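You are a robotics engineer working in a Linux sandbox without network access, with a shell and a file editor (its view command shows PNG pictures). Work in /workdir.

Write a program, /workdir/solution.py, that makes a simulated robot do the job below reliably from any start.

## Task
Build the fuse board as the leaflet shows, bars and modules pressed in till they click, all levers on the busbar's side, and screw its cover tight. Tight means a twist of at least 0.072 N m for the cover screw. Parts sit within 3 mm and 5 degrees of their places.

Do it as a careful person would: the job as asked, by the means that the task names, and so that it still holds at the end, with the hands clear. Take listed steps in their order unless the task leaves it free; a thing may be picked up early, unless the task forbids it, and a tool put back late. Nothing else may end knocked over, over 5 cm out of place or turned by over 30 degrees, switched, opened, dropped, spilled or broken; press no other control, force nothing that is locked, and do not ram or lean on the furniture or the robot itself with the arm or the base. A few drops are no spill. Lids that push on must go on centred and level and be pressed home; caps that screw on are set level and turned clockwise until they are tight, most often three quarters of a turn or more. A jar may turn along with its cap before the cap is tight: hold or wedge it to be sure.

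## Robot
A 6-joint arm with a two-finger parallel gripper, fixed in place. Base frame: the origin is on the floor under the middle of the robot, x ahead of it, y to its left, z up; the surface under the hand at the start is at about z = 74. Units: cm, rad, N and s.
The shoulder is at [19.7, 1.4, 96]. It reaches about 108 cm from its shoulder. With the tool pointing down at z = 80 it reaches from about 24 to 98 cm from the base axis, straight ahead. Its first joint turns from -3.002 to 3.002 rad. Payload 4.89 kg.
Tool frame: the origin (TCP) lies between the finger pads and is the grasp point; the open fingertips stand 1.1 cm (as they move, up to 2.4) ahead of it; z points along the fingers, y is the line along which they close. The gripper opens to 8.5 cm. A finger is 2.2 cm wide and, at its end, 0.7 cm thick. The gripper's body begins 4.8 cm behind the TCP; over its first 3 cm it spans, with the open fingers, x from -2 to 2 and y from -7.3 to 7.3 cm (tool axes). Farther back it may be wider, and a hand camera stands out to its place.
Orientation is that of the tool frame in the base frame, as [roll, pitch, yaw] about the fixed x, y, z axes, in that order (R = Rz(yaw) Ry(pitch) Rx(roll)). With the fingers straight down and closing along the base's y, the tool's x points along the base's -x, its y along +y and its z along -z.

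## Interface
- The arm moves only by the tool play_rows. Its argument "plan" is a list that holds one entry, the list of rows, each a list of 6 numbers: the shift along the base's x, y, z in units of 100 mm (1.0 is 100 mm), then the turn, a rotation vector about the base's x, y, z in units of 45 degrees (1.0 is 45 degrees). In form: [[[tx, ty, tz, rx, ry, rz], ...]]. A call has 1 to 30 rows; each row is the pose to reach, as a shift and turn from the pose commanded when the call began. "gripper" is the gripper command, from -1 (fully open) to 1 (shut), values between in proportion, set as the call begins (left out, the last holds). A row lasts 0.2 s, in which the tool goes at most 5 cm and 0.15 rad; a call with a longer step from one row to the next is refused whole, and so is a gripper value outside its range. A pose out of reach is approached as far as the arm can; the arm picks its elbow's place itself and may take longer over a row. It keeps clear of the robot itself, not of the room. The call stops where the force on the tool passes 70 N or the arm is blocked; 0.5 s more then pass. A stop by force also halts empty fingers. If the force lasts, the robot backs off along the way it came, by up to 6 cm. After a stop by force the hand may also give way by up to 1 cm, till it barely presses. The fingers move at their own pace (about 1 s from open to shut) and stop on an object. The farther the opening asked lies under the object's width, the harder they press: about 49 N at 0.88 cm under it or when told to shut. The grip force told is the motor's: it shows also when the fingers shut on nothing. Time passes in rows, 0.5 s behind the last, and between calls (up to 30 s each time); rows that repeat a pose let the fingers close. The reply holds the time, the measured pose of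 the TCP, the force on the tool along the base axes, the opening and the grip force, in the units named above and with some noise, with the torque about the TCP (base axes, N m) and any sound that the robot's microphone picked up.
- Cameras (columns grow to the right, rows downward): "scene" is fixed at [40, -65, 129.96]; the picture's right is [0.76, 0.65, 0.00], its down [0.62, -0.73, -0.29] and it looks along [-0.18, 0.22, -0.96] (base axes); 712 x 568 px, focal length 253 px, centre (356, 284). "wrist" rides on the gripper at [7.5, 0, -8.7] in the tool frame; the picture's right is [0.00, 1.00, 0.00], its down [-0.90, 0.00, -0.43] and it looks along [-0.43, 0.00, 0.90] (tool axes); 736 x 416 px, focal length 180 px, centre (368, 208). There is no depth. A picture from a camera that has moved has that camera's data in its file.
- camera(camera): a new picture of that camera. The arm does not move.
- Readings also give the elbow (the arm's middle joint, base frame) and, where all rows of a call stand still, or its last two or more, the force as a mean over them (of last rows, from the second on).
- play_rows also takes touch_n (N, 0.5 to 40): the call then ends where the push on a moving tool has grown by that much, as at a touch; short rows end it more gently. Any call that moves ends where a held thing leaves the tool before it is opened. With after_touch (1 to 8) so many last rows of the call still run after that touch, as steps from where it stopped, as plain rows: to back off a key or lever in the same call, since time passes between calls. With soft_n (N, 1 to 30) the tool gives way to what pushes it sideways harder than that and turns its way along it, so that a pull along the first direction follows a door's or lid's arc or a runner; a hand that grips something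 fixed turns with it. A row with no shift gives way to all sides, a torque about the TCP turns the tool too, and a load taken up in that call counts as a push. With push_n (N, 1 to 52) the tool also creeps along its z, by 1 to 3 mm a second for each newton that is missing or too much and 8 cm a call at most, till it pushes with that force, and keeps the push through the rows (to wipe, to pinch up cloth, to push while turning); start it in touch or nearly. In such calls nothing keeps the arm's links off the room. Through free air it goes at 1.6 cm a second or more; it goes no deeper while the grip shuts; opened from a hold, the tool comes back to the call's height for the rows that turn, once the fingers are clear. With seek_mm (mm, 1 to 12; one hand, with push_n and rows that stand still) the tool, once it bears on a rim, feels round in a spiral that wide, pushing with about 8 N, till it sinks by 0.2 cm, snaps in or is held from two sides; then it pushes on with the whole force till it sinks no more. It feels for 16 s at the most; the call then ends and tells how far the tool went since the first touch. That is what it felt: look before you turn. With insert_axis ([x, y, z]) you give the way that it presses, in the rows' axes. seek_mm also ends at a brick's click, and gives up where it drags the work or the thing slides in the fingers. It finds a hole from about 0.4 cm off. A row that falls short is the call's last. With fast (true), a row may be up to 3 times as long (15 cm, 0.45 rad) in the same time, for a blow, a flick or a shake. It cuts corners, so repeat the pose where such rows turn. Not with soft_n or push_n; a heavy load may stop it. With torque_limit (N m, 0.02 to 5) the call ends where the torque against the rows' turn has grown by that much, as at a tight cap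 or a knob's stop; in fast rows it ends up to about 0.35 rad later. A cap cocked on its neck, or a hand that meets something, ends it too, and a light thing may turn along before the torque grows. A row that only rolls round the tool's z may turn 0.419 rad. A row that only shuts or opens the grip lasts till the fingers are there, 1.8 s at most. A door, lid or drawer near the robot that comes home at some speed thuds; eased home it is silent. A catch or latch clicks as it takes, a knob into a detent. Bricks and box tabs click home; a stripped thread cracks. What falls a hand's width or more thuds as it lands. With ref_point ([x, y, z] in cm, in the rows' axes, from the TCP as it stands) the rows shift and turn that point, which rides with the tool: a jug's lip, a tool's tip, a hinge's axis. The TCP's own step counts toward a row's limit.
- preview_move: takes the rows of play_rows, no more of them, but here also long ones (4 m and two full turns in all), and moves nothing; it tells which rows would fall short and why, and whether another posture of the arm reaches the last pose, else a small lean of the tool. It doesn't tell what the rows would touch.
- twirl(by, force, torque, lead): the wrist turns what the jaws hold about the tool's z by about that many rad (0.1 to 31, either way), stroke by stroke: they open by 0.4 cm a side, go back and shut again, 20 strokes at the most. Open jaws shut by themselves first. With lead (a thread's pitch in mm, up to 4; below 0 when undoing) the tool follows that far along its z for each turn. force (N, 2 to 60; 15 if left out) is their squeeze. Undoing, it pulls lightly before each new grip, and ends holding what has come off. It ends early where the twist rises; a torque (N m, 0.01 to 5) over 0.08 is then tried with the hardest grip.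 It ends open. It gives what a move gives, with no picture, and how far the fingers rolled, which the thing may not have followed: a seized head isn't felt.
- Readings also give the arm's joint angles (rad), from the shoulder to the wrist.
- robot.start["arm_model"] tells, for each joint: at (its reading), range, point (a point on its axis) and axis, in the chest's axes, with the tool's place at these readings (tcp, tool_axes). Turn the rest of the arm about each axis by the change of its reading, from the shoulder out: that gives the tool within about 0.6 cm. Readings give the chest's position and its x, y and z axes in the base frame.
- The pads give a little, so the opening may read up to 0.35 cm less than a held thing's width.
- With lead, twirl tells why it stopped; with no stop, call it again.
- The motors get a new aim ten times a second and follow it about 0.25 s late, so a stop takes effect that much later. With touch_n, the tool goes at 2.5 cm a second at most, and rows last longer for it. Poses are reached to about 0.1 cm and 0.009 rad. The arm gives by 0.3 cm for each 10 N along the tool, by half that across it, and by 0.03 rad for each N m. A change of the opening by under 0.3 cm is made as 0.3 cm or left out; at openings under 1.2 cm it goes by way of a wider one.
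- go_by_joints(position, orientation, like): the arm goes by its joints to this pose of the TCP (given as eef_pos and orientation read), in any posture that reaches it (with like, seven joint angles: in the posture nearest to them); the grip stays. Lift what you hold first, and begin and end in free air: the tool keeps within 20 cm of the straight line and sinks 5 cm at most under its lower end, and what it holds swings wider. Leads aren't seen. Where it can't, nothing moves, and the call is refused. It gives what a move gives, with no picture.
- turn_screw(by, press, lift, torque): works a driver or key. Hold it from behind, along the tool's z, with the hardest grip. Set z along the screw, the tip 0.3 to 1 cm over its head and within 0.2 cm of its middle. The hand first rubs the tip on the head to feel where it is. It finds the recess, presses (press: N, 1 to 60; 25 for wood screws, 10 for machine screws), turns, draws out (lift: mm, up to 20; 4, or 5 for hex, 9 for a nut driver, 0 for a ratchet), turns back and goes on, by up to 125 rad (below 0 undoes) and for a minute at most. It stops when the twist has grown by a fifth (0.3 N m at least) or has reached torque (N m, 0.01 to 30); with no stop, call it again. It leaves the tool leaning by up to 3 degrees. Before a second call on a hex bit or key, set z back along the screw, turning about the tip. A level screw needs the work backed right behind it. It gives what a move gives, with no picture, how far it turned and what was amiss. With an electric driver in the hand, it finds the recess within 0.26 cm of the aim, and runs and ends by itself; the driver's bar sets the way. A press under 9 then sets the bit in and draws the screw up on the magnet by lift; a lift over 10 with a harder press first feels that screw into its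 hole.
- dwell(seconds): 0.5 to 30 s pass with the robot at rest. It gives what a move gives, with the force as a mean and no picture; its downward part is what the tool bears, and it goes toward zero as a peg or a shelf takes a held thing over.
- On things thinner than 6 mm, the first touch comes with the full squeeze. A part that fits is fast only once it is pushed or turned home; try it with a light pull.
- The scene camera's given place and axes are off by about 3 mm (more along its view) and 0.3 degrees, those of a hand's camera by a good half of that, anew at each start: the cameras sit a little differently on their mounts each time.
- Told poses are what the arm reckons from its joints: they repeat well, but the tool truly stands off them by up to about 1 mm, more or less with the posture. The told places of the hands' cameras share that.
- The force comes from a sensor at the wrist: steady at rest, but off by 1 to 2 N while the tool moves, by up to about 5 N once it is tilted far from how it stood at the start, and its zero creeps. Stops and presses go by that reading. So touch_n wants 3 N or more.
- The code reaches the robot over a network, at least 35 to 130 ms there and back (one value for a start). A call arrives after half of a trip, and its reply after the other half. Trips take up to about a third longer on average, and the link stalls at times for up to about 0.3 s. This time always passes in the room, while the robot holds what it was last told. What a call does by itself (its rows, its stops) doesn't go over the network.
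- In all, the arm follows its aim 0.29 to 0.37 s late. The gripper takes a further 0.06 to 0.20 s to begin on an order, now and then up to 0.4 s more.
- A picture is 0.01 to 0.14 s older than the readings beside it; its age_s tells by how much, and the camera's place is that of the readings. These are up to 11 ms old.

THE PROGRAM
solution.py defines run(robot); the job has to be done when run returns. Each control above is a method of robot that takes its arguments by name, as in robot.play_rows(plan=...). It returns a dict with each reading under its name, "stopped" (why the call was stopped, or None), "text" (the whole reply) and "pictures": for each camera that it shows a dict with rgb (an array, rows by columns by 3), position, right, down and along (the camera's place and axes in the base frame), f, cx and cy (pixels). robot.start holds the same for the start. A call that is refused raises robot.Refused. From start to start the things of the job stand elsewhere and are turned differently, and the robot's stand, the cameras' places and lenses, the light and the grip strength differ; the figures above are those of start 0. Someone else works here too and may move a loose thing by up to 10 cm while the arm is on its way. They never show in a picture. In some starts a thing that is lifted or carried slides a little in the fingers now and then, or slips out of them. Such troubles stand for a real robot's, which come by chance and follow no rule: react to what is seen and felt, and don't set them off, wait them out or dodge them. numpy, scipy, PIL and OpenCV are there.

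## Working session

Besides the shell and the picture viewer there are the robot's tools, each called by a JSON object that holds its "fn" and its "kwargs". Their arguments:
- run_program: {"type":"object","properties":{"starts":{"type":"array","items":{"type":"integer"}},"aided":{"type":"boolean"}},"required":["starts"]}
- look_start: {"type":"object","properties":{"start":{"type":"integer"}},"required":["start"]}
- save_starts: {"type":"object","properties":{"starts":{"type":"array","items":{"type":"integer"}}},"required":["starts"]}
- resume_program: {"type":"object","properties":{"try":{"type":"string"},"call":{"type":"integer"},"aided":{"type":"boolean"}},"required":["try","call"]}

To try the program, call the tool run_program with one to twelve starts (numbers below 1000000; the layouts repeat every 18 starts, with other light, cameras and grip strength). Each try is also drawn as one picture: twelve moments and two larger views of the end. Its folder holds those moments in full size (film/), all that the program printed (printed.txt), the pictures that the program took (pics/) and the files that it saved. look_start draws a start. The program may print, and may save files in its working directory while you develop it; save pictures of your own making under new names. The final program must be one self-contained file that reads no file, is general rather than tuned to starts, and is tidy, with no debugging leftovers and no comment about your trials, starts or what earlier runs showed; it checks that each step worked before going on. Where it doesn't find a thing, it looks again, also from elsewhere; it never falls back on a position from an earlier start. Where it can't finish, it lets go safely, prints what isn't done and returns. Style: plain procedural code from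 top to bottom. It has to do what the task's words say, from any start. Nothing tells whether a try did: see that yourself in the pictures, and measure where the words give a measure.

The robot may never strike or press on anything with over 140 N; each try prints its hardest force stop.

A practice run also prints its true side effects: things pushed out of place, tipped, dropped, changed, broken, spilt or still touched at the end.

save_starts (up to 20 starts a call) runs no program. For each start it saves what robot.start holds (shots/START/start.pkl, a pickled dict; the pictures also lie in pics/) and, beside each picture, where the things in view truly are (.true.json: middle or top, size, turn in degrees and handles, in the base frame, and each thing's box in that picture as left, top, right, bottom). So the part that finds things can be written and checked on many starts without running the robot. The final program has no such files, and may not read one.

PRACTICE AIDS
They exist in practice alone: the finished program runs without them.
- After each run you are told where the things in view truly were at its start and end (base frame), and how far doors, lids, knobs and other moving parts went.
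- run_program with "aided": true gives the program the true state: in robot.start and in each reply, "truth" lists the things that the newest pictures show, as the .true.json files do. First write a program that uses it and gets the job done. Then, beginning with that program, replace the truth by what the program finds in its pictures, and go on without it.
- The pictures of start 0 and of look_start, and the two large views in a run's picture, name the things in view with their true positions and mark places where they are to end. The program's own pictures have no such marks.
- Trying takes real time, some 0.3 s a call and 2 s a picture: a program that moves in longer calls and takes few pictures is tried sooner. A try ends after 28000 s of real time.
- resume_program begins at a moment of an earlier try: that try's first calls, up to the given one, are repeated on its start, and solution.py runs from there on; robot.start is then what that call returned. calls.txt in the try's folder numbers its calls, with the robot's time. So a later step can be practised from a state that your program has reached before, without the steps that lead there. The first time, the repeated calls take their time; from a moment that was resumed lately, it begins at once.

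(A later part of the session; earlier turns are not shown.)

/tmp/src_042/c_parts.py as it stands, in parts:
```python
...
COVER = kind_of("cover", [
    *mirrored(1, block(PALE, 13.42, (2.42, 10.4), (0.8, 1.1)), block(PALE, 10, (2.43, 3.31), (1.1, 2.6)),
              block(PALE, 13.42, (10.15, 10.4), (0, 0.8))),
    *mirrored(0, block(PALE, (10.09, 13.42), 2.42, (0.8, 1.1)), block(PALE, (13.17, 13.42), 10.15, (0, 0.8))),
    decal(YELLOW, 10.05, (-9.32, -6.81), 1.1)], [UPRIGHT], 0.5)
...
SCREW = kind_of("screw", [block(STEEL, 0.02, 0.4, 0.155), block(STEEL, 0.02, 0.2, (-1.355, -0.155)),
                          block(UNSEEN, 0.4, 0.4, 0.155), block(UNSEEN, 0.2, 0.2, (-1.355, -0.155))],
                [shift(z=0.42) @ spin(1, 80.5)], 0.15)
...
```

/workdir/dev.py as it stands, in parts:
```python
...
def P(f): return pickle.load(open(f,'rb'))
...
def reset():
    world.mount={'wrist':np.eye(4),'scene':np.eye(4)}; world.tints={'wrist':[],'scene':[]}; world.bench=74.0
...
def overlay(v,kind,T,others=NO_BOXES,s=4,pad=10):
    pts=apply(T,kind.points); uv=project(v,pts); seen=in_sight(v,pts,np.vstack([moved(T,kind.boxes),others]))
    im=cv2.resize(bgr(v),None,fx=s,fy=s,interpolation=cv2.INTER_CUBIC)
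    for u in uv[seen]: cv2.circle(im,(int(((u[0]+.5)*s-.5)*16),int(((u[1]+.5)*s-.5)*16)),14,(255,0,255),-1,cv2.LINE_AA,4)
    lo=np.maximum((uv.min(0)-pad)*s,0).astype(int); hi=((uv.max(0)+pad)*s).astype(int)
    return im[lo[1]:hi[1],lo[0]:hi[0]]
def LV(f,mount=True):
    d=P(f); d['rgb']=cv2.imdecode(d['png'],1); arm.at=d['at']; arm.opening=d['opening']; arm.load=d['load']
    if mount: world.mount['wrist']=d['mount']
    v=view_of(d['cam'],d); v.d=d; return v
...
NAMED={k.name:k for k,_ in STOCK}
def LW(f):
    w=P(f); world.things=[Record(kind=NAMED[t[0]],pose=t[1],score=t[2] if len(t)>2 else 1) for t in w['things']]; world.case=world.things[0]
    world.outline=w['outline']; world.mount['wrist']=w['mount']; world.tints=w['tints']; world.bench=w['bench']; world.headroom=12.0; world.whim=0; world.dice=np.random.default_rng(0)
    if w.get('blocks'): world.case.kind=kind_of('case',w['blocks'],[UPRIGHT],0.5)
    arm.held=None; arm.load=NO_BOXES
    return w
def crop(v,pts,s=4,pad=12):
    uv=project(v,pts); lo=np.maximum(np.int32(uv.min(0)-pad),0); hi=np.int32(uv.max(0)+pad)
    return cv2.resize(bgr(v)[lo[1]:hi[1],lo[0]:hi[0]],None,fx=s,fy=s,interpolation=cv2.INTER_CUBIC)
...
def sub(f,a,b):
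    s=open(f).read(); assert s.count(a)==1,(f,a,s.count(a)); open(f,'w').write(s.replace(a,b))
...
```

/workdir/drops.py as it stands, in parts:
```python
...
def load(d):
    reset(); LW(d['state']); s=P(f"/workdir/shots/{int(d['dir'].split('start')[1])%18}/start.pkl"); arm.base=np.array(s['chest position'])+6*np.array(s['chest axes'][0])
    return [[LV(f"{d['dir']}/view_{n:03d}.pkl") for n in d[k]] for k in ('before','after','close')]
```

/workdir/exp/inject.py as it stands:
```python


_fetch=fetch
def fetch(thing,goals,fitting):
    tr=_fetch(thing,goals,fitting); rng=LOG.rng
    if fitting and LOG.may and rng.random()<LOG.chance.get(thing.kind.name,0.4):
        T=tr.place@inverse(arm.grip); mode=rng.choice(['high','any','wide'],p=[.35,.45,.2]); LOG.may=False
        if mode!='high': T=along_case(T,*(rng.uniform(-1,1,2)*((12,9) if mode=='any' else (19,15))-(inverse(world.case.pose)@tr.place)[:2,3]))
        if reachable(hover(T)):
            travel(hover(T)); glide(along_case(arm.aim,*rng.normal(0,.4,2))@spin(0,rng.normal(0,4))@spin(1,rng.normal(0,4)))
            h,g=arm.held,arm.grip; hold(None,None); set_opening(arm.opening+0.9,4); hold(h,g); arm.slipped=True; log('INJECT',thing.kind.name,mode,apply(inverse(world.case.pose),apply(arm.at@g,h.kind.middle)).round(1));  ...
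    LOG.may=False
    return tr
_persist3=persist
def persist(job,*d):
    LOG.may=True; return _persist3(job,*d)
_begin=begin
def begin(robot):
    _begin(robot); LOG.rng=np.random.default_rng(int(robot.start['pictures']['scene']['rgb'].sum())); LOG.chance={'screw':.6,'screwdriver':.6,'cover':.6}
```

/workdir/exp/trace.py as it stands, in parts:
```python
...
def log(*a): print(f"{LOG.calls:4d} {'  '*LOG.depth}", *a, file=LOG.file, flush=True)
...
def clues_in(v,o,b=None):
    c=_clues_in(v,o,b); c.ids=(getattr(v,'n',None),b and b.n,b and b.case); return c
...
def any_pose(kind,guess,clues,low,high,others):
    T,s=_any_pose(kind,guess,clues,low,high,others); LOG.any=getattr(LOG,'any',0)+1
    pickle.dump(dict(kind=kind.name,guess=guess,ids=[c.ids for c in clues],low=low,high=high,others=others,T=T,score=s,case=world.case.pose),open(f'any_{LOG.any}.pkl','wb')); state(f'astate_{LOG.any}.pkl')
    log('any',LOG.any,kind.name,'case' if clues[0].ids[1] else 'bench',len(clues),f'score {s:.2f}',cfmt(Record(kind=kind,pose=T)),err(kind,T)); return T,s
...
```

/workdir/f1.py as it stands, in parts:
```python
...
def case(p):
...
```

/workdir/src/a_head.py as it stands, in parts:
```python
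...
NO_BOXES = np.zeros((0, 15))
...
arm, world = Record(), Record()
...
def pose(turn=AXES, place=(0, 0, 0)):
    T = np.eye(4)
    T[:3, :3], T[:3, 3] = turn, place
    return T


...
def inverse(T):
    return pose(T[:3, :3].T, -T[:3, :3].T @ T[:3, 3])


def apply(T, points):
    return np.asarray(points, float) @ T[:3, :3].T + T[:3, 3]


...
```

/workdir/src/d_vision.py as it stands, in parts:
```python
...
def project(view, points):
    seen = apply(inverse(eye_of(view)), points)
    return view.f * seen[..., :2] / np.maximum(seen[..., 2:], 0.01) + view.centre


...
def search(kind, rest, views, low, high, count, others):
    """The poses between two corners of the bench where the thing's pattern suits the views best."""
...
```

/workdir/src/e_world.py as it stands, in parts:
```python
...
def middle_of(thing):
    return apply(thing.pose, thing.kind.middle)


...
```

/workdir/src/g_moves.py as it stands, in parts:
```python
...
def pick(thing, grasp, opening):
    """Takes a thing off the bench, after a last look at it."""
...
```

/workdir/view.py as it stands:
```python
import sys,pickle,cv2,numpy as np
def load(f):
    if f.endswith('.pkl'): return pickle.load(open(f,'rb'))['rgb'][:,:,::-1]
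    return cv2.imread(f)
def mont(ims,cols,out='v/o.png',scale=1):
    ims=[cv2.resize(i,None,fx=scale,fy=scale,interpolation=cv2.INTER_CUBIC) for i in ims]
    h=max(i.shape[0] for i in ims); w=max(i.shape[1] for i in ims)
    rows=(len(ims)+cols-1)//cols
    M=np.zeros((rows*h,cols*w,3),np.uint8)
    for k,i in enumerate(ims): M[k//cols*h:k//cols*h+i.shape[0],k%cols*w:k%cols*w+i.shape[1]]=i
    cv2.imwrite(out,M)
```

```bash
cd /workdir && cat > lr <<'E'
#!/bin/bash
# lr RUN FROM TO [width]: only the trouble-related lines
sed 's/  */ /g' runs/$1*/log.txt | awk -v a=${2:-0} -v b=${3:-99999} '$1>=a && $1<=b' | grep -E "INJECT| any |find_again|pinch|nudge|rescue|press_in|TROUBLE|left the|DONE|seek_every|head_h|screw turned" | grep -vE "^ *[0-9]+ (rescue|seat|pick|drive|swivel) TROUBLE" | sed 's/lever breaker/lb/g; s/; the commanded.*//' | cut -c1-${4:-150}
E
chmod +x lr; ./lr 043_start102; echo; ./lr 043_start103 | head -12; echo;  ./lr 043_start104 0 1300
```

```text
 44 survey DONE t 139 real 143 cpu 49
 114 INJECT busbar high [-2.7 -7.3 13.4]
 114 install TROUBLE the busbar slipped out of the fingers
 128 any 1 busbar case 4 score 0.37 [-3.5 -9.2 4.8] tilt 38 err [ 0.14 -0.8 0.62] tyaw -130.0 tilt 54
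 128 find_again busbar True astray True [-3.5 -9.2 4.8] tilt 38
 139 any 2 busbar case 4 score 0.39 [-3.4 -9.2 4.8] tilt 38 err [ 0.24 -0.71 0.62] tyaw -130.0 tilt 54
 139 find_again busbar True astray True [-3.4 -9.2 4.8] tilt 38
 139 nudge TROUBLE there is no way to take the busbar
 139 install TROUBLE there is no way to take the busbar
 151 any 3 busbar case 4 score 0.38 [-3. -9.2 4.8] tilt 38 err [ 0.48 -0.42 0.62] tyaw -130.0 tilt 54
 151 find_again busbar True astray True [-3. -9.2 4.8] tilt 38
 160 pinch TROUBLE the fingers missed the busbar
 160 install TROUBLE the fingers missed the busbar
 172 any 4 busbar case 4 score 0.32 [-3.2 -9.3 4.8] tilt 39 err [ 0.35 -0.59 0.58] tyaw -130.0 tilt 54
 172 find_again busbar True astray True [-3.2 -9.3 4.8] tilt 39
 172 nudge TROUBLE there is no way to take the busbar
 172 install TROUBLE there is no way to take the busbar
 184 any 5 busbar case 4 score 0.35 [-3.3 -9.2 4.9] tilt 38 err [ 0.28 -0.6 0.67] tyaw -130.0 tilt 54
 184 find_again busbar True astray True [-3.3 -9.2 4.9] tilt 38
 193 pinch TROUBLE the fingers missed the busbar
 193 install TROUBLE the fingers missed the busbar
 205 any 6 busbar case 4 score 0.32 [-2.9 -9.3 4.7] tilt 38 err [ 0.58 -0.36 0.55] tyaw -130.0 tilt 54
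 205 find_again busbar True astray True [-2.9 -9.3 4.7] tilt 38
 205 nudge TROUBLE there is no way to take the busbar
 205 install TROUBLE there is no way to take the busbar
 217 any 7 busbar case 4 score 0.31 [-2.6 -9.2 4.8] tilt 38 err [ 0.78 -0.07 0.61] tyaw -130.0 tilt 54
 217 find_again busbar True astray True [-2.6 -9.2 4.8] tilt 38
 217 nudge TROUBLE there is no way to take the busbar
 217 install TROUBLE there is no way to take the busbar

 5 survey TROUBLE the case and the leaflet were not found
 54 survey DONE t 179 real 164 cpu 53
 75 any 1 cable entry case 4 score 0.00 [25.6 -0.2 2.8] tilt 99 err [ 43.43 -17.65 1.07] tyaw 22.0 tilt 0
 81 find_again cable entry True astray False [-18.4 -16.2 1.7] tilt 0
 117 INJECT busbar high [-1.9 -6. 13.3]
 117 install TROUBLE the busbar slipped out of the fingers
 131 any 2 busbar case 4 score 0.51 [-1.6 -8.7 2.8] tilt 158 err [ 0.01 0.01 -0.12] tyaw -42.0 tilt 156
 131 find_again busbar True astray True [-1.6 -8.7 2.8] tilt 158
 142 any 3 busbar case 4 score 0.59 [-1.6 -8.7 2.8] tilt 159 err [ 0. -0. -0.11] tyaw -42.0 tilt 156
 142 find_again busbar True astray True [-1.6 -8.7 2.8] tilt 159
 149 nudge busbar cost 26.2 by [-3. -0.]
 149 rescue busbar done astray True

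 42 survey DONE t 122 real 138 cpu 48
 109 install DONE busbar t 266 real 219 cpu 54
 158 INJECT neutral bar wide [-2.8 -0.3 13.3]
 158 install TROUBLE the neutral bar slipped out of the fingers
 172 any 1 neutral bar case 4 score 0.92 [-3.3 -4.1 2.1] tilt 95 err [-0.08 -0.04 -0.07] tyaw -46.0 tilt 90
 172 find_again neutral bar True astray True [-3.3 -4.1 2.1] tilt 95
 183 any 2 neutral bar case 4 score 1.01 [-3.3 -4.1 2.1] tilt 94 err [-0.08 -0.03 -0.12] tyaw -46.0 tilt 90
 183 find_again neutral bar True astray True [-3.3 -4.1 2.1] tilt 94
 191 pinch neutral bar cost 3.9 open 8.5 lean 1 h -0.14 w 7.99
 203 rescue neutral bar done astray False
 258 install DONE neutral bar t 588 real 395 cpu 70
 331 INJECT earth bar any [-2.3 -5.7 13.3]
 331 install TROUBLE the earth bar slipped out of the fingers
 345 any 3 earth bar case 4 score 0.83 [-2.8 -2.4 2.8] tilt 178 err [-0.05 0.03 0.02] tyaw -46.0 tilt 180
 345 find_again earth bar True astray True [-2.8 -2.4 2.8] tilt 178
 356 any 4 earth bar case 4 score 0.48 [-2.8 -3.1 3.5] tilt 76 err [0.45 0.48 0.67] tyaw -46.0 tilt 180
 356 find_again earth bar True astray True [-2.8 -3.1 3.5] tilt 76
 364 pinch earth bar cost 4.5 open 8.5 lean 17 h -0.16 w 8.12
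 377 rescue earth bar done astray False
 393 put TROUBLE the earth bar did not come down on the bench
 393 install TROUBLE the earth bar did not come down on the bench
 461 install DONE earth bar t 1039 real 640 cpu 90
 499 install DONE cable entry t 1115 real 683 cpu 92
 571 install DONE cable entry t 1235 real 761 cpu 93
 663 install DONE main switch t 1420 real 863 cpu 96
 733 INJECT earth leakage switch any [-4.1 6.9 15.9]
 733 install TROUBLE the earth leakage switch slipped out of the fingers
 747 any 5 earth leakage switch case 4 score 0.56 [-3.1 -2.3 6.1] tilt 144 err [-0.04 0.04 0. ] tyaw 132.0 tilt 143
 747 find_again earth leakage switch True astray True [-3.1 -2.3 6.1] tilt 144
 758 any 6 earth leakage switch case 4 score 0.51 [-3.1 -2.3 6.1] tilt 144 err [-0.03 0.03 -0. ] tyaw 132.0 tilt 143
 758 find_again earth leakage switch True astray True [-3.1 -2.3 6.1] tilt 144
 766 pinch earth leakage switch cost 2.3 open 5.4 lean 15 h -0.16 w 3.56
 779 rescue earth leakage switch done astray True
 792 any 7 earth leakage switch case 4 score 0.06 [ 9.3 52.4 4.2] tilt 141 err [-0.31 0.28 0.5 ] tyaw 72.0 tilt 129
 800 any 8 earth leakage switch bench 4 score 0.93 [ 9. 52.3 3.7] tilt 129 err [-0.01 0.07 -0.01] tyaw 72.0 tilt 129
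 800 find_again earth leakage switch True astray True [ 9. 52.3 3.7] tilt 129
 808 pinch earth leakage switch cost 1.5 open 6.5 lean 47 h -0.10 w 4.69
 821 rescue earth leakage switch done astray False
 903 install DONE earth leakage switch t 1960 real 1191 cpu 127
 930 INJECT orange lb any [-11.4 -7.3 15.9]
 930 install TROUBLE the orange lb slipped out of the fingers
 944 any 9 orange lb case 4 score 0.68 [-11.6 -4.3 7.2] tilt 49 err [-0.05 0.03 -0.01] tyaw 133.0 tilt 48
 944 find_again orange lb True astray True [-11.6 -4.3 7.2] tilt 49
 955 any 10 orange lb case 4 score 0.68 [-11.6 -4.3 7.2] tilt 48 err [-0.04 0.03 -0. ] tyaw 133.0 tilt 48
 955 find_again orange lb True astray True [-11.6 -4.3 7.2] tilt 48
 964 pinch orange lb cost 0.5 open 3.6 lean 1 h -0.25 w 1.75
 977 rescue orange lb done astray False
 990 . [ 29.82 -62.04 93.09] F [-1.6 1.1 -2.7] w 1.88 stopped in row 8: the held thing left the tool
 990 install TROUBLE the orange lb slipped out of the fingers
1008 any 11 orange lb case 4 score 0.00 [-26.7 1.3 3.7] tilt 143 err [26.01 -4.51 -0.17] tyaw -144.0 tilt 0
1016 any 12 orange lb bench 4 score -0.03 [10.3 28.6 3.9] tilt 103 err [-19.24 3.15 0.02] tyaw -144.0 tilt 0
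1116 seek_everywhere orange lb False
1121 any 13 orange lb bench 2 score 0.26 [-29.9 25.2 4.3] tilt 92 err [ 11.05 -23.43 0.44] tyaw -144.0 tilt 0
1121 find_again orange lb True astray True [-29.9 25.2 4.3] tilt 92
1138 any 14 orange lb case 4 score 0.00 [-28. -2.4 3.5] tilt 136 err [29.68 -2.89 -0.35] tyaw -144.0 tilt 0
1142 any 15 orange lb bench 2 score 0.30 [-30. 25.6 4.3] tilt 109 err [ 10.88 -23.74 0.39] tyaw -144.0 tilt 0
1142 find_again orange lb True astray True [-30. 25.6 4.3] tilt 109
1148 nudge orange lb cost 3.0 by [2.8 2.8]
1148 rescue orange lb done astray True
1167 any 16 orange lb case 4 score 0.07 [-17.7 5.5 7.6] tilt 157 err [16.81 -0.97 3.72] tyaw -144.0 tilt 0
1171 any 17 orange lb bench 2 score 0.16 [-35.6 20.5 2.5] tilt 69 err [ 18.36 -24.26 -1.36] tyaw -144.0 tilt 0
1171 find_again orange lb True astray True [-35.6 20.5 2.5] tilt 69
1171 nudge TROUBLE there is no way to take the orange lb
1171 install TROUBLE there is no way to take the orange lb
1187 any 18 orange lb case 4 score 0.09 [-19.6 10.6 11.1] tilt 108 err [14.43 -5.86 7.17] tyaw -144.0 tilt 0
1287 seek_everywhere orange lb False
1296 any 19 orange lb bench 4 score 0.00 [-36.4 19.7 4.5] tilt 69 err [ 19.56 -24.31 0.55] tyaw -144.0 tilt 0
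1300 any 20 orange lb bench 2 score -0.17 [ 1.3 -15.5 3.9] tilt 134 err [1.869e+01 2.727e+01 1.000e-02] tyaw -144.0 tilt 0
```

```bash
cd /workdir && ls runs/043_start104 | grep -v "view_\|state_\|any_" | head; ./lg 043_start104 977 1000 170; grep -n "^ *9[89][0-9]" runs/043_start104/calls.txt | cut -c1-200 | tail -14; ./lr 043_start105 0 1100 | grep -v "find_again\|slipped out" | head -70
```

```text
calls.txt
film
film.png
log.txt
pics
printed.txt
solution.py
 977 rescue orange lever breaker done astray False
 979 confirm orange lever breaker True view 173 [ 22.05 -64.04 74. ] yaw 149.4 up [0. 0. 1.] err [-0.05 0.06 -0.03] tyaw 150.0 tilt 0
 979 plan orange lever breaker last True w 4.44 back [0. 0. 1.] open 6.0/6.0 to [ 63.99 -32.65 76.5 ] yaw 134.0 up [0. 0. 1.] q [-0.7 0.6 1.6 2.2 1.6 0.1]
 982 refit orange lever breaker True 0.83 view 174 moved [0.01 0.03] 0.0 err [-0.04 0.08 -0.03] tyaw 150.0 tilt 0
 989 pick orange lever breaker w 4.52 grip 55.9
 990 . [ 29.82 -62.04 93.09] F [-1.6 1.1 -2.7] w 1.88 stopped in row 8: the held thing left the tool; the commanded pose is now the measured one ['heard: thud']
 990 install TROUBLE the orange lever breaker slipped out of the fingers
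 991 . [ 29.83 -62.04 93.08] F [-1.57 1.32 -2.41] w 0.0 None ['heard: thud, thud, thud']
986:986 2147.0 s play_rows
987:987 2149.3 s play_rows
988:988 2150.9 s play_rows
989:989 2153.0 s play_rows
990:990 2154.1 s play_rows
991:991 2156.2 s play_rows
992:992 2157.8 s play_rows
993:993 2158.9 s play_rows
994:994 2160.0 s play_rows
995:995 2165.3 s play_rows
996:996 2165.4 s camera
997:997 2171.6 s play_rows
998:998 2171.7 s camera
999:999 2173.5 s play_rows
 48 survey DONE t 144 real 150 cpu 52
 151 INJECT busbar wide [-1.1 6.7 13.3]
 166 any 1 busbar case 4 score 0.52 [-0.5 7.3 4.3] tilt 89 err [0.01 0.05 0.03] tyaw 45.0 tilt 90
 177 any 2 busbar case 4 score 0.54 [-0.5 7.3 4.4] tilt 89 err [-0.01 0.05 0.08] tyaw 45.0 tilt 90
 185 pinch busbar cost 3.3 open 4.4 lean 1 h -0.12 w 1.73
 198 rescue busbar done astray False
 255 install DONE busbar t 659 real 435 cpu 92
 303 INJECT neutral bar any [-4.8 -6.2 13.3]
 318 any 3 neutral bar case 4 score 1.07 [-5.6 -2.8 2.7] tilt 134 err [ 0.03 0.02 -0.08] tyaw 47.0 tilt 132
 329 any 4 neutral bar case 4 score 1.15 [-5.6 -2.8 2.8] tilt 134 err [ 0.02 0.03 -0.03] tyaw 47.0 tilt 132
 337 pinch neutral bar cost 7.8 open 8.5 lean 0 h -0.17 w 8.0
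 349 rescue neutral bar done astray True
 365 install TROUBLE the fingers missed the neutral bar
 390 . [94.61 -0.16 80.79] F [-0.4 -0.9 0.5] w 0.0 stopped in row 21: the held thing left the tool
 463 install DONE neutral bar t 1169 real 712 cpu 121
 551 install DONE earth bar t 1356 real 817 cpu 125
 576 INJECT cable entry high [ 5.2 9.8 13.8]
 590 any 5 cable entry case 4 score 0.18 [1.5 8.4 4.4] tilt 122 err [ 2.6 1.97 -1.75] tyaw -92.0 tilt 73
 601 any 6 cable entry case 4 score 0.20 [1.5 8.7 4. ] tilt 123 err [ 2.79 1.83 -2.12] tyaw -92.0 tilt 73
 608 nudge cable entry cost 6.0 by [ 4. -0.]
 608 rescue cable entry done astray True
 617 any 7 cable entry case 4 score 0.16 [2. 8.5 4.1] tilt 46 err [ 3.41 2.69 -2.01] tyaw -92.0 tilt 73
 623 nudge cable entry cost 3.7 by [-0.7 -0.7]
 623 rescue cable entry done astray True
 632 any 8 cable entry case 4 score 0.15 [2.4 8.3 4.1] tilt 55 err [ 2.97 2.52 -2.02] tyaw -92.0 tilt 73
 640 pinch cable entry cost 6.0 open 1.8 lean 15 h 0.15 w 0.55
 646 install TROUBLE the cable entry is stuck
 658 any 9 cable entry case 4 score 0.12 [2.3 8.9 3.8] tilt 13 err [ 3.95 2.29 -2.5 ] tyaw -82.0 tilt 79
 670 any 10 cable entry bench 4 score 0.00 [ 3.1 30.1 1.6] tilt 123 err [ 18.85 -12.93 -4.66] tyaw -82.0 tilt 79
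 783 seek_everywhere cable entry False
 787 any 11 cable entry bench 2 score 0.11 [ 8.1 39.9 2.8] tilt 59 err [ 22.49 -23.27 -3.5 ] tyaw -82.0 tilt 79
 795 any 12 cable entry bench 4 score -0.05 [-37.6 5.3 4.1] tilt 117 err [22.42 -8.66 2.36] tyaw 133.0 tilt 0
 804 any 13 cable entry case 4 score 0.21 [6.7 7.5 6.3] tilt 77 err [-0.06 -0.01 -0.04] tyaw -82.0 tilt 79
 814 pinch cable entry cost 2.4 open 4.5 lean 13 h -0.21 w 3.4
 826 rescue cable entry done astray False
 882 install DONE cable entry t 2150 real 1295 cpu 210
 906 INJECT cable entry any [-3.4 -2.4 13.8]
 920 any 14 cable entry case 4 score 0.84 [-6.6 -3. 3.2] tilt 120 err [0.04 0.04 0. ] tyaw -122.0 tilt 115
 931 any 15 cable entry case 4 score 0.72 [-6.6 -3. 3.2] tilt 121 err [ 0.05 0.05 -0.02] tyaw -122.0 tilt 115
 940 pinch cable entry cost 3.1 open 5.3 lean 16 h -0.22 w 4.6
 946 . [ 52.32 -54.23 85.66] F [-2.3 -2.3 1.5] w 2.52 stopped in row 9: the held thing left the tool
1084 install DONE cable entry t 2567 real 1538 cpu 225
```

```bash
cd /workdir && ./lr 043_start105 1100 2300 | grep -v "find_again\|slipped out" | head -50; cat > anys.py <<'E'
from dev import *
def load_any(run,n):
    dr=glob.glob(f'/workdir/runs/{run}')[0]; d=P(f'{dr}/any_{n}.pkl'); reset(); LW(f'{dr}/astate_{n}.pkl'); s=P(f"/workdir/shots/{int(dr.split('start')[1])%18}/start.pkl"); arm.base=np.array(s['chest position'])+6*np.array(s['chest axes'][0])
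    world.case.pose=d['case']; cl=[]
    for a,b,c in d['ids']:
        if b: w=LV(f'{dr}/view_{b:03d}.pkl'); w.case=c
        cl.append(clues_in(LV(f'{dr}/view_{a:03d}.pkl'),d['others'],w if b else None))
    arm.load=NO_BOXES; k=NAMED[d['kind']]; c=apply(d['T'],k.middle)
    m=[q for v in cl for q in v.view.d['truth'] or [] if k.name in q['name'] and (k is not COVER or 'screw' not in q['name']) and (k is not SCREW or 'driver' not in q['name'])]
    d['truth']=min(m,key=lambda q:np.linalg.norm(q['centre']-c)) if m else None
    return d,k,cl
def pics(d,k,cl,T,size=190,pad=16,news=True):
    ims=[]
    for c in cl:
        v=c.view; im=overlay(v,k,T,d['others'],3,pad); u=project(v,apply(T,k.points)); lo=np.maximum(np.int32(u.min(0)-pad),0); hi=np.int32(u.max(0)+pad)
        nw=np.uint8(255*np.dstack([c.news,c.news*.6,np.max(c.edges,0)])[lo[1]:hi[1],lo[0]:hi[0]])
        ims+=[cv2.resize(i,(size,size),interpolation=cv2.INTER_AREA) if i.size else np.zeros((size,size,3),np.uint8) for i in ((im,nw) if news else (im,))]
    return ims
if __name__=='__main__':
    ims=[]
    for a in sys.argv[1:]:
        run,n=a.split(':'); d,k,cl=load_any(run,int(n)); ims+=pics(d,k,cl,d['T'])
    mont(ims,8)
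E
python anys.py 043_start102:1 043_start103:2 043_start104:4 043_start105:5
```

```text
1175 install DONE main switch t 2761 real 1651 cpu 228
1197 . [ 58.79 -62.23 92.94] F [-1.5 -2. -0.4] w 3.4 stopped in row 21: the held thing left the tool
1267 install DONE earth leakage switch t 2964 real 1767 cpu 234
1310 install DONE orange lb t 3053 real 1819 cpu 236
1352 install DONE orange lb t 3139 real 1867 cpu 237
1377 INJECT blue lb any [-5.7 -8.5 15.8]
1392 any 16 blue lb case 4 score 0.64 [-3.7 -3.7 7.2] tilt 53 err [-0.02 -0.01 0.08] tyaw -164.0 tilt 53
1403 any 17 blue lb case 4 score 0.63 [-3.6 -3.7 7.2] tilt 53 err [-0.01 -0.02 0.07] tyaw -164.0 tilt 53
1411 pinch blue lb cost 0.9 open 3.6 lean 27 h -0.22 w 1.75
1423 rescue blue lb done astray False
1457 install DONE blue lb t 3373 real 2000 cpu 253
1482 INJECT blue lb any [-0.6 -5. 15.9]
1497 any 18 blue lb case 4 score 0.77 [ 1.1 -6.9 10.5] tilt 52 err [ 0.04 0.06 -0.02] tyaw -113.0 tilt 52
1508 any 19 blue lb case 4 score 0.73 [ 1.1 -6.9 10.5] tilt 52 err [ 0.05 0.04 -0.02] tyaw -113.0 tilt 52
1516 pinch blue lb cost 0.5 open 3.6 lean 28 h -0.16 w 1.75
1528 rescue blue lb done astray False
1561 install DONE blue lb t 3606 real 2125 cpu 267
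1608 install DONE green lb t 3700 real 2181 cpu 269
1651 install DONE green lb t 3785 real 2232 cpu 271
1697 . [ 42.95 -57.4 90.42] F [-0.7 -1.1 1.2] w 1.15 stopped in row 9: the held thing left the tool
1746 . [ 49.69 -43.19 93.39] F [-1.8 -0.9 1.5] w 2.05 stopped in row 19: the held thing left the tool
1760 any 20 blanking module case 4 score 0.23 [23.6 8.2 1.5] tilt 80 err [0.24 1.42 0.6 ] tyaw -112.0 tilt 90
1824 install DONE blanking module t 4176 real 2510 cpu 283
1864 install DONE cover t 4265 real 2589 cpu 285
1910 head_height 0.90
1910 set_screw TROUBLE the screw does not stand in its hole
1923 head_height 0.90
1932 any 21 screw case 4 score 0.14 [12. -0.2 8.5] tilt 143 
1941 pinch screw cost 3.2 open 2.2 lean 0 h -0.49 w 0.88
1947 set_screw TROUBLE the screw is stuck
1960 head_height 0.89
1969 any 22 screw case 4 score 0.10 [11.8 -0.3 8.6] tilt 140 
1989 any 23 screw bench 4 score 0.47 [19.6 -4.4 0.2] tilt 83 
2000 pinch TROUBLE the fingers missed the screw
2000 set_screw TROUBLE the fingers missed the screw
2013 head_height 0.86
2022 any 24 screw case 4 score 0.12 [12. -0.2 8.4] tilt 143 
2046 set_screw TROUBLE the fingers missed the screw
2059 head_height 0.87
2082 any 25 screw case 4 score 0.15 [11.7 -0.4 8.6] tilt 36 
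2089 nudge screw cost 3.8 by [ 2.8 -2.8]
2089 rescue screw done astray True
2098 any 26 screw case 4 score 0.13 [11.9 -0.2 8.5] tilt 143 
2107 pinch screw cost 4.0 open 1.5 lean 0 h -0.40 w 0.88
2113 set_screw TROUBLE the screw is stuck
2126 head_height 0.88
2135 any 27 screw case 4 score 0.15 [12. -0.2 8.4] tilt 143 
2144 pinch screw cost 3.6 open 2.2 lean 0 h -0.41 w 0.88
2156 rescue screw done astray False
2169 . [ 43.14 -55.63 76.2 ] F [ 0.36 -1.54 0.86] w 0.0 stopped in row 2: the held thing left the tool
```

View /workdir/v/o.png

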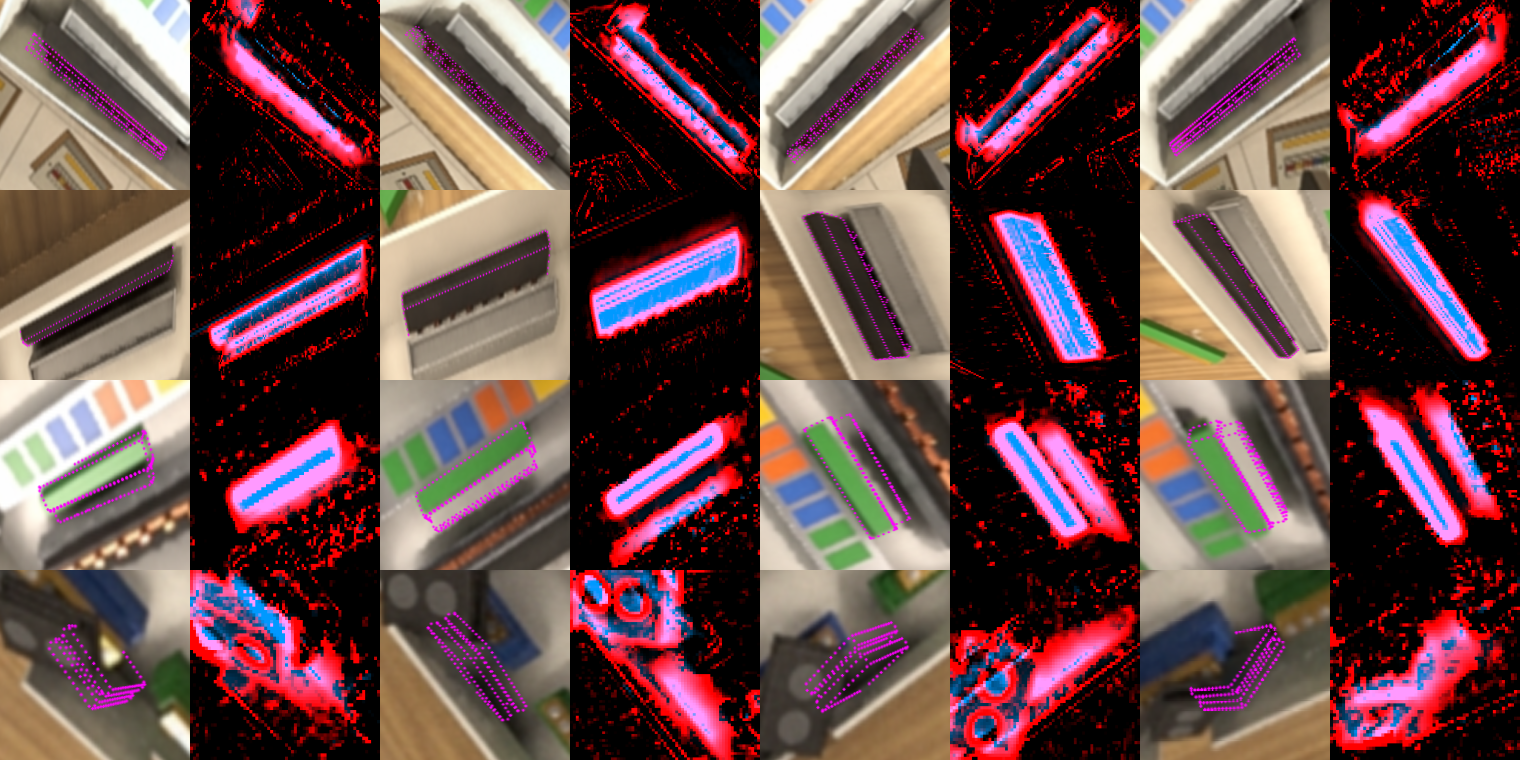

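```bash
cd /workdir && ./lg 043_start105 1864 1950 190; ./lg 043_start105 2156 2260 190 | tail -22; cat > t44.py <<'E'
from anys import *
d,k,cl=load_any('043_start105',21); ims=[]
for c in cl: ims.append(cv2.resize(crop(c.view,apply(world.case.pose,[(11.7,0,8)]),6,16),(300,300)))
print(d['truth'], apply(inverse(world.case.pose),d['truth']['centre']) if d['truth'] else None)
mont(ims,4)
E
python t44.py
```

```text
1864 install DONE cover t 4265 real 2589 cpu 285
1874 album 4 True [0.66, 0.66] view 381 moved [ 0.02 -0.06] 0.1 err [ 0.04 -0.02 -0. ] tyaw -133.0 tilt 0
1876 confirm screw True view 382 [66.63 2.6 74.42] yaw -133.3 up [-0.99 0. 0.17] 
1876 plan screw last True w 0.8 back [-0.28 -0. 0.96] open 2.4/1.4 to [ 50.91 -41.33 82.7 ] yaw 31.6 up [0. 0. 1.] q [-1.1 0.5 1.8 2.3 1.3 -1.7]
1880 refit screw True 0.38 view 383 moved [0. 0.] 0.0 
1886 touch 0.39 over aim; z 2.1 F [-0.4 -1.3 2.2]
1889 pick screw w 0.88 grip 47.4
1892 grip [0.38] view 384 changed [0. 0. 0.] 0.0 
1892 refit case True 0.68 view 384 moved [ 0.01 -0.03] 0.0 err [ 0.06 -0.05 -0. ] tyaw -133.0 tilt 0
1896 tap -0.27 at [11.72 0.02 8.43] F [-1.4 -1.3 1.4]
1896 seat screw h -0.27 off [0.02 0.01]
1904 touch 0.51 over aim; z 10.14 F [-1.3 -0.6 2.3]
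1908 touch 1.41 over aim; z 11.04 F [-1.3 -0.6 1.9]
1910 head_height 0.90
1910 set_screw TROUBLE the screw does not stand in its hole
1911 recover done
1913 refit case True 0.73 view 385 moved [-0.02 0.04] 0.1 err [ 0.03 -0. -0. ] tyaw -133.0 tilt 0
1917 touch 0.52 over aim; z 10.15 F [-1. -1.1 2.1]
1921 touch 1.42 over aim; z 11.05 F [-1. -0.7 2.7]
1923 head_height 0.90
1932 album 4 True [0.67, 0.67] view 389 moved [-0.01 -0.01] 0.0 err [ 0.02 -0.02 -0. ] tyaw -133.0 tilt 0
1932 any 21 screw case 4 score 0.14 [12. -0.2 8.5] tilt 143 
1932 find_again screw True astray True [12. -0.2 8.5] tilt 143
1939 touch 0.29 over aim; z 10.19 F [-1.5 -0.8 1.7]
1941 pinch screw cost 3.2 open 2.2 lean 0 h -0.49 w 0.88
1942 touch -3.03 over aim; z 10.22 F [-1.3 -0.4 1.4]
1947 rescue TROUBLE the screw is stuck
1947 set_screw TROUBLE the screw is stuck
1948 recover done
1950 refit case True 0.82 view 390 moved [-0.01 0.01] 0.1 err [ 0.01 -0.01 -0. ] tyaw -133.0 tilt 0
2194 refit screw True 0.14 view 447 moved [0. 0.] 0.0 
2200 touch 0.39 over aim; z 2.49 F [-0.3 -1. 1.6]
2203 pick screw w 0.88 grip 48.5
2205 grip [] view 448 changed [0. 0. 0.] 0.0 
2208 touch 0.67 over aim; z 2.57 F [-0.6 -0.3 1.7]
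2215 confirm screw True view 449 [ 22.36 -64.13 74.42] yaw -19.3 up [-0.99 0. 0.17] 
2215 plan screw last True w 0.8 back [-0.28 -0. 0.96] open 2.4/1.4 to [ 50.88 -41.31 82.7 ] yaw 46.6 up [0. 0. 1.] q [-1.1 0.5 1.8 2.2 1.3 -1.9]
2218 refit screw True 0.14 view 450 moved [0. 0.] 0.0 
2224 touch 0.4 over aim; z 2.11 F [-0.1 -1.6 1.9]
2227 pick screw w 0.88 grip 49.1
2229 grip [] view 451 changed [0. 0. 0.] 0.0 
2229 refit case True 0.66 view 451 moved [ 0.06 -0.04] 0.0 err [ 0.08 -0.05 -0. ] tyaw -133.0 tilt 0
2233 tap 0.11 at [11.7 0.03 8.82] F [-0.2 -0.9 2.1]
2236 tap 0.10 at [11.71 -0.1 8.81] F [ 0.3 -1. 2.1]
2239 tap 0.10 at [11.64 0.1 8.81] F [-0.3 -0.8 1.9]
2242 tap -0.28 at [11.76 -0.08 8.42] F [ 0.4 -1.3 1.8]
2242 seat screw h -0.28 off [ 0.07 -0.08]
2250 touch 0.54 over aim; z 10.17 F [-0.4 -0.8 2.5]
2254 touch 1.41 over aim; z 11.04 F [-0.7 -0.4 2.2]
2256 head_height 0.87
2256 set_screw TROUBLE the screw does not stand in its hole
2257 recover done
None None
```

View /workdir/v/o.png

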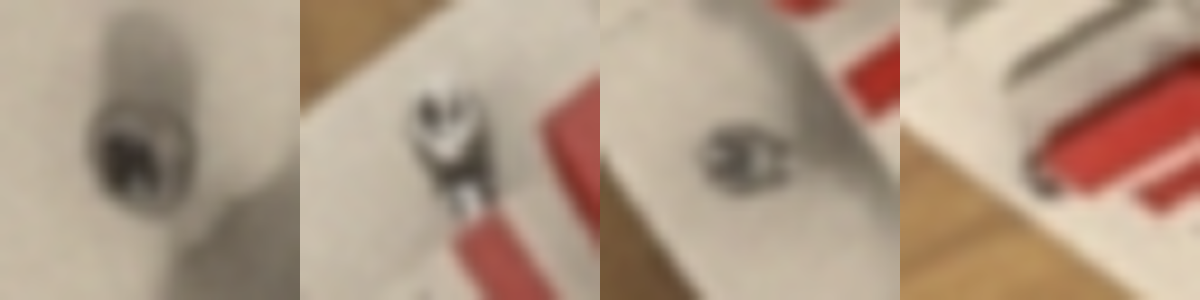

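```bash
cd /workdir && cat > t45.py <<'E'
import sys,re,glob,pickle,numpy as np
from dev import NAMED,apply
for d in sorted(sum((glob.glob(a) for a in sys.argv[1:]),[])):
    L=[re.sub(r'\s+',' ',l).strip() for l in open(d+'/log.txt')]; view=0; pick=None
    for l in L:
        m=re.search(r'view (\d+)',l)
        if m: view=int(m.group(1))
        m=re.match(r'\d+ (?:pick|pinch) (.*?) (?:w (\S+) grip (\S+)|cost.* w (\S+))',l)
        if m: pick=m
        if 'left the tool' in l and ' . ' in l and pick:
            at=np.array(re.search(r'\[(.*?)\]',l).group(1).split(),float); name=pick.group(1); v=pickle.load(open(f'{d}/view_{view:03d}.pkl','rb'))
            known=[apply(T,NAMED[n].middle) for n,T in v['things'] if n==name]; land=None
            for n in range(view+1,view+45):
                try: w=pickle.load(open(f'{d}/view_{n:03d}.pkl','rb'))
                except: break
                c=[q for q in w['truth'] or [] if name in q['name'] and (name!='screw' or 'driver' not in q['name']) and (name!='cover' or 'screw' not in q['name'])]
                c=[q for q in c if min(np.linalg.norm(q['centre']-k) for k in known)>1 and not (name[-7:] in('breaker','e entry') and np.linalg.norm(q['centre']-v['things'][0][1][:3,3])<13 and q.get('tilt',0)<2)]
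                if c: land=min(c,key=lambda q:np.linalg.norm(q['centre']-at)); break
            print(d[5:8],d[-3:],name[:14],'w',pick.group(2) or pick.group(4),'F',pick.group(3),'z %.0f'%(at[2]-74),'flew',land and np.linalg.norm((land['centre']-at)[:2]).round(),land and (np.round(land['centre'][2]-74,1),land.get('tilt'))); pick=None
E
python t45.py 'runs/04[123]_*' | sed 's/np.float64//g'
```

```text
041 t72 screw w 0.88 F 43.9 z 13 flew 37.0 ((0.6), 0)
041 t73 earth bar w 7.99 F 44.4 z 15 flew 7.0 ((0.6), 90)Traceback (most recent call last):
  File "/workdir/t45.py", line 17, in <module>
    c=[q for q in c if min(np.linalg.norm(q['centre']-k) for k in known)>1 and not (name[-7:] in('breaker','e entry') and np.linalg.norm(q['centre']-v['things'][0][1][:3,3])<13 and q.get('tilt',0)<2)]
                       ~~~^^^^^^^^^^^^^^^^^^^^^^^^^^^^^^^^^^^^^^^^^^^^^^
ValueError: min() iterable argument is empty
```

```bash
cd /workdir && sed -i 's/for k in known)>1/for k in known+[np.zeros(3)])>1/' t45.py && python t45.py 'runs/04[123]_*' | sed 's/np.float64//g'
```

```text
041 t72 screw w 0.88 F 43.9 z 13 flew 37.0 ((0.6), 0)
041 t73 earth bar w 7.99 F 44.4 z 15 flew 7.0 ((0.6), 90)
041 t73 blue lever bre w 4.49 F 44.5 z 9 flew None None
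041 t73 green lever br w 3.14 F 1.8 z 15 flew 6.0 ((0.9), 90)
041 t74 orange lever b w 4.5 F 45.8 z 19 flew 23.0 ((15.9), 0)
041 t74 blanking modul w 4.5 F 45.4 z 19 flew 14.0 ((0.9), 90)
041 t74 blanking modul w 4.5 F 45.0 z 19 flew 4.0 ((0.9), 90)
041 t74 cover w 6.79 F 46.3 z 18 flew 3.0 ((1.3), 0)
041 t75 earth leakage  w 4.52 F 50.8 z 19 flew 6.0 ((1.8), 90)
041 t75 orange lever b w 4.52 F 50.6 z 19 flew 27.0 ((15.9), 0)
041 t76 neutral bar w 2.48 F 44.1 z 15 flew 3.0 ((0.6), 90)
041 t76 cable entry w 1.4 F 44.0 z 16 flew 0.0 ((8.3), 22)
041 t77 neutral bar w 0.88 F 57.0 z 11 flew 0.0 ((4.6), 0)
041 t80 busbar w 1.2 F 42.6 z 14 flew 1.0 ((0.6), 90)
041 t80 screwdriver w 3.36 F 42.1 z 23 flew 28.0 ((23.6), 84)
041 t81 cable entry w 1.39 F 70.0 z 17 flew 186.0 ((-73.3), 90)
042 100 earth leakage  w 4.46 F 35.9 z 19 flew 16.0 ((15.8), 0)
042 100 blue lever bre w 4.46 F 31.9 z 19 flew 7.0 ((0.9), 90)
042 100 blue lever bre w 4.54 F 31.4 z 17 flew 8.0 ((1.7), 84)
042 t91 earth bar w 0.9 F 59.5 z 6 flew 25.0 ((4.5), 0)
042 t92 earth bar w 2.48 F 33.1 z 15 flew 7.0 ((0.6), 90)
042 t92 main switch w 4.47 F 33.7 z 15 flew 2.0 ((1.8), 90)
042 t92 main switch w 4.47 F 32.7 z 15 flew 0.0 ((1.8), 90)
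042 t93 busbar w 2.61 F 22.3 z 15 flew 2.0 ((1.3), 0)
042 t96 busbar w 2.59 F 23.9 z 15 flew 5.0 ((19.5), 89)
042 t96 earth bar w 2.5 F 29.7 z 15 flew 3.0 ((0.6), 90)
042 t96 blue lever bre w 4.51 F 29.4 z 19 flew 15.0 ((0.9), 90)
043 104 orange lever b w 4.52 F 55.9 z 19 flew 167.0 ((-73.1), 90)
043 105 neutral bar w 2.48 F 49.1 z 7 flew 1.0 ((0.6), 90)
043 105 cable entry w 4.6 F None z 12 flew 1.0 ((0.7), 90)
043 105 earth leakage  w 4.53 F 47.1 z 19 flew 2.0 ((1.8), 90)
043 105 blanking modul w 4.47 F 47.2 z 16 flew 2.0 ((0.9), 90)
043 105 blanking modul w 4.53 F 47.3 z 19 flew 14.0 ((0.9), 90)
043 105 screw w 0.88 F None z 2 flew None None
```

```bash
cd /workdir && diff <(sed -n '/^def pick/,/^def check_grip/p' runs/042_start96/solution.py) <(sed -n '/^def pick/,/^def check_grip/p' src/g_moves.py); grep -n "set_opening" runs/042_start96/solution.py | sed -n 1,30p | cut -c1-150; for r in 90 93 96 100; do grep -h " pick .* w " runs/042_start$r/log.txt | awk '{printf "%s/%s ", $(NF-2),$NF}'; echo; done; ./lg 042_start96 60 70 200; ./lg 041_start81 290 302 200
```

```text
18,19c18,19
<     set_opening(grasp.width - 0.4 if grasp.width > 1 and thing.kind is not DRIVER else 0, 3)
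<     if not -0.45 < arm.opening - grasp.width < 0.3 or arm.reply["grip_force"] < 5:
---
>     set_opening(0, 3)
>     if not -0.45 < arm.opening - grasp.width < 0.25:
31c31
<     return arm.held is not None and arm.opening > 0.8 * arm.width - 0.2 and arm.reply["grip_force"] > 2
---
>     return arm.held is not None and not arm.slipped and arm.opening > 0.8 * arm.width - 0.2
287:def set_opening(opening, rows=1):
1129:    set_opening(FULL_OPENING)
1135:    set_opening(opening)
1144:    set_opening(grasp.width - 0.4 if grasp.width > 1 and thing.kind is not DRIVER else 0, 3)
1146:        set_opening(opening, 2)
1180:    set_opening(opening, 3)
1309:    set_opening(0, 3)
1361:    set_opening(0)
1477:        set_opening(arm.opening - 0.28, 3)
1481:        set_opening(0, 3)
1682:    set_opening(FULL_OPENING); locate(world.case); before=case_views(); pose0=world.case.pose
1692:    at=arm.at@arm.grip; w=arm.opening; hold(None,None); set_opening(w+0.9,4); forget(thing); glide(hover(arm.aim),1.0); set_opening(FULL_OPENING)
1.22/28.1 8.0/23.2 0.9/61.7 8.0/23.6 0.9/61.6 1.41/27.5 1.41/28.5 4.48/35.5 4.48/35.5 
2.61/22.3 8.0/21.4 0.87/58.0 2.49/27.0 8.0/21.8 0.87/57.7 1.39/26.5 4.67/27.3 1.77/27.8 1.77/27.4 1.77/28.2 1.77/27.4 1.77/27.5 4.47/27.4 
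2.59/23.9 2.59/24.0 1.22/27.7 2.5/29.1 8.0/23.4 0.9/61.7 0.9/61.4 2.5/29.7 1.41/28.6 1.41/28.9 4.51/29.9 4.51/29.7 4.48/29.9 4.48/30.0 4.48/30.3 4.48/29.3 4.48/29.9 4.51/29.4 1.76/29.3 4.51/30.0 4.51/29.1 4.48/30.0 4.51/29.6 4.51/29.5 4.51/30.4 4.48/29.8 1.76/29.9 1.76/29.4 4.48/29.9 4.48/30.2 4.51/28.9 4.51/29.6 
4.46/32.1 4.72/36.3 4.54/35.9 4.46/35.9 4.46/36.0 4.54/31.7 4.46/31.8 4.46/31.9 4.54/34.6 4.54/31.4 4.46/35.3 
 60 refit busbar True 0.83 view 27 moved [ 0. -0.] 0.1 err [-0.01 0.05 0. ] tyaw -118.0 tilt 90
 67 pick busbar w 2.59 grip 23.9
 68 . [ 41.47 -41.89 89.23] F [-2.4 1.4 1. ] w 2.21 stopped in row 5: the held thing left the tool; the commanded pose is now the measured one []
 68 put TROUBLE the busbar slipped out of the fingers
 68 install TROUBLE the busbar slipped out of the fingers
 291 refit cable entry True 0.67 view 44 moved [-0.04 -0.06] 0.1 err [-0.07 -0.07 0. ] tyaw -112.0 tilt 0
 298 pick cable entry w 1.39 grip 70.0
 299 . [ 63.99 -31.22 90.69] F [-0.6 0.6 0. ] w 0.0 stopped in row 10: the held thing left the tool; the commanded pose is now the measured one []
 299 install TROUBLE the arm was stopped on its way: stopped in row 10: the held thing left the tool; the commanded pose is now the measured one
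 300 . [ 63.99 -31.22 90.7 ] F [-0.68 0.26 0.17] w 0.0 None ['heard: thud, thud, thud']
```

```bash
cd /workdir
cat > bench_any.py <<'E'
from anys import *
from multiprocessing import Pool
import os
def one(a):
    d,k,cl=load_any(*a); q=d['truth']; exec(os.environ.get('PRE',''),globals()); t0=time.time()
    if os.environ.get('PRE'): d,k,cl=load_any(*a)
    g=d['guess'].copy(); g[:3,:3]=world.case.pose[:3,:3]; g[:3,3]+=(2,1,0)
    T,s=any_pose(k,g,cl,d['low'],d['high'],d['others']); c=apply(T,k.middle)
    inside=q is not None and (q['centre'][:2]>d['low'][:2]).all() and (q['centre'][:2]<d['high'][:2]).all() and min([np.linalg.norm(middle_of(t)-q['centre']) for t in world.things if t.kind is k]+[9])>1
    return a,k.name,s,(np.linalg.norm(c-q['centre']) if inside else None),(abs(np.degrees(np.arccos(T[2,2]))-q['tilt']) if inside else None),time.time()-t0
if __name__=='__main__':
    cases=[(a.split(':')[0],int(n)) for a in sys.argv[1:] for n in a.split(':')[1].split(',')]
    with Pool(2) as p: R=p.map(one,cases,1)
    print(' '.join(f"{a[0][-3:]}:{a[1]} {n[:3]} {s:.2f} "+('-' if e is None else f"{e:.1f}/{t:.0f}"+('!' if e>.4 else ''))+' |' for a,n,s,e,t,_ in R))
    print('bad',sum(e is not None and e>.4 for _,_,_,e,_,_ in R),'of',sum(e is not None for _,_,_,e,_,_ in R),'t',np.mean([r[-1] for r in R]).round(1))
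E
echo "043_start102:1,3,7 043_start103:1,2 043_start104:1,3,4,5,7,9,11,12,13,16,18 043_start105:1,3,5,7,8,9,10,11,13,14,16,18,20" > cases.txt
python bench_any.py $(cat cases.txt)
cat > t46.py <<'E'
from anys import *
ims=[]
for run,n in (('043_start102',1),('043_start105',5),('043_start105',9)):
    d,k,cl=load_any(run,n); c=d['truth']['centre']
    for x in cl[:3]:
        pts=c+np.array([(a,b,0) for a in(-1,1) for b in(-1,1)])*3.5; u=project(x.view,pts); lo=np.maximum(np.int32(u.min(0)),0); hi=np.int32(u.max(0))
        ims.append(cv2.resize(np.uint8(np.clip(1.5*bgr(x.view)[lo[1]:hi[1],lo[0]:hi[0]],0,255)),(170,170),interpolation=cv2.INTER_CUBIC))
mont(ims,9)
E
python t46.py
```

```text
102:1 bus 0.29 1.1/13! | 102:3 bus 0.32 1.1/16! | 102:7 bus 0.36 1.0/16! | 103:1 cab 0.00 - | 103:2 bus 0.38 0.2/2 | 104:1 neu 1.00 0.1/5 | 104:3 ear 0.75 0.1/2 | 104:4 ear 0.52 0.6/104! | 104:5 ear 0.49 0.1/1 | 104:7 ear 0.00 - | 104:9 ora 0.60 0.1/1 | 104:11 ora 0.00 - | 104:12 ora -0.03 - | 104:13 ora 0.18 - | 104:16 ora 0.06 - | 104:18 ora 0.05 - | 105:1 bus 0.56 0.1/1 | 105:3 neu 1.18 0.1/2 | 105:5 cab 0.17 4.4/28! | 105:7 cab 0.13 5.0/40! | 105:8 cab 0.14 5.6/100! | 105:9 cab 0.14 5.7/59! | 105:10 cab 0.00 23.7/51! | 105:11 cab 0.10 - | 105:13 cab 0.21 0.1/2 | 105:14 cab 0.73 0.1/5 | 105:16 blu 0.62 0.1/0 | 105:18 blu 0.76 0.1/0 | 105:20 bla 0.23 - |
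bad 9 of 20 t 6.9
```

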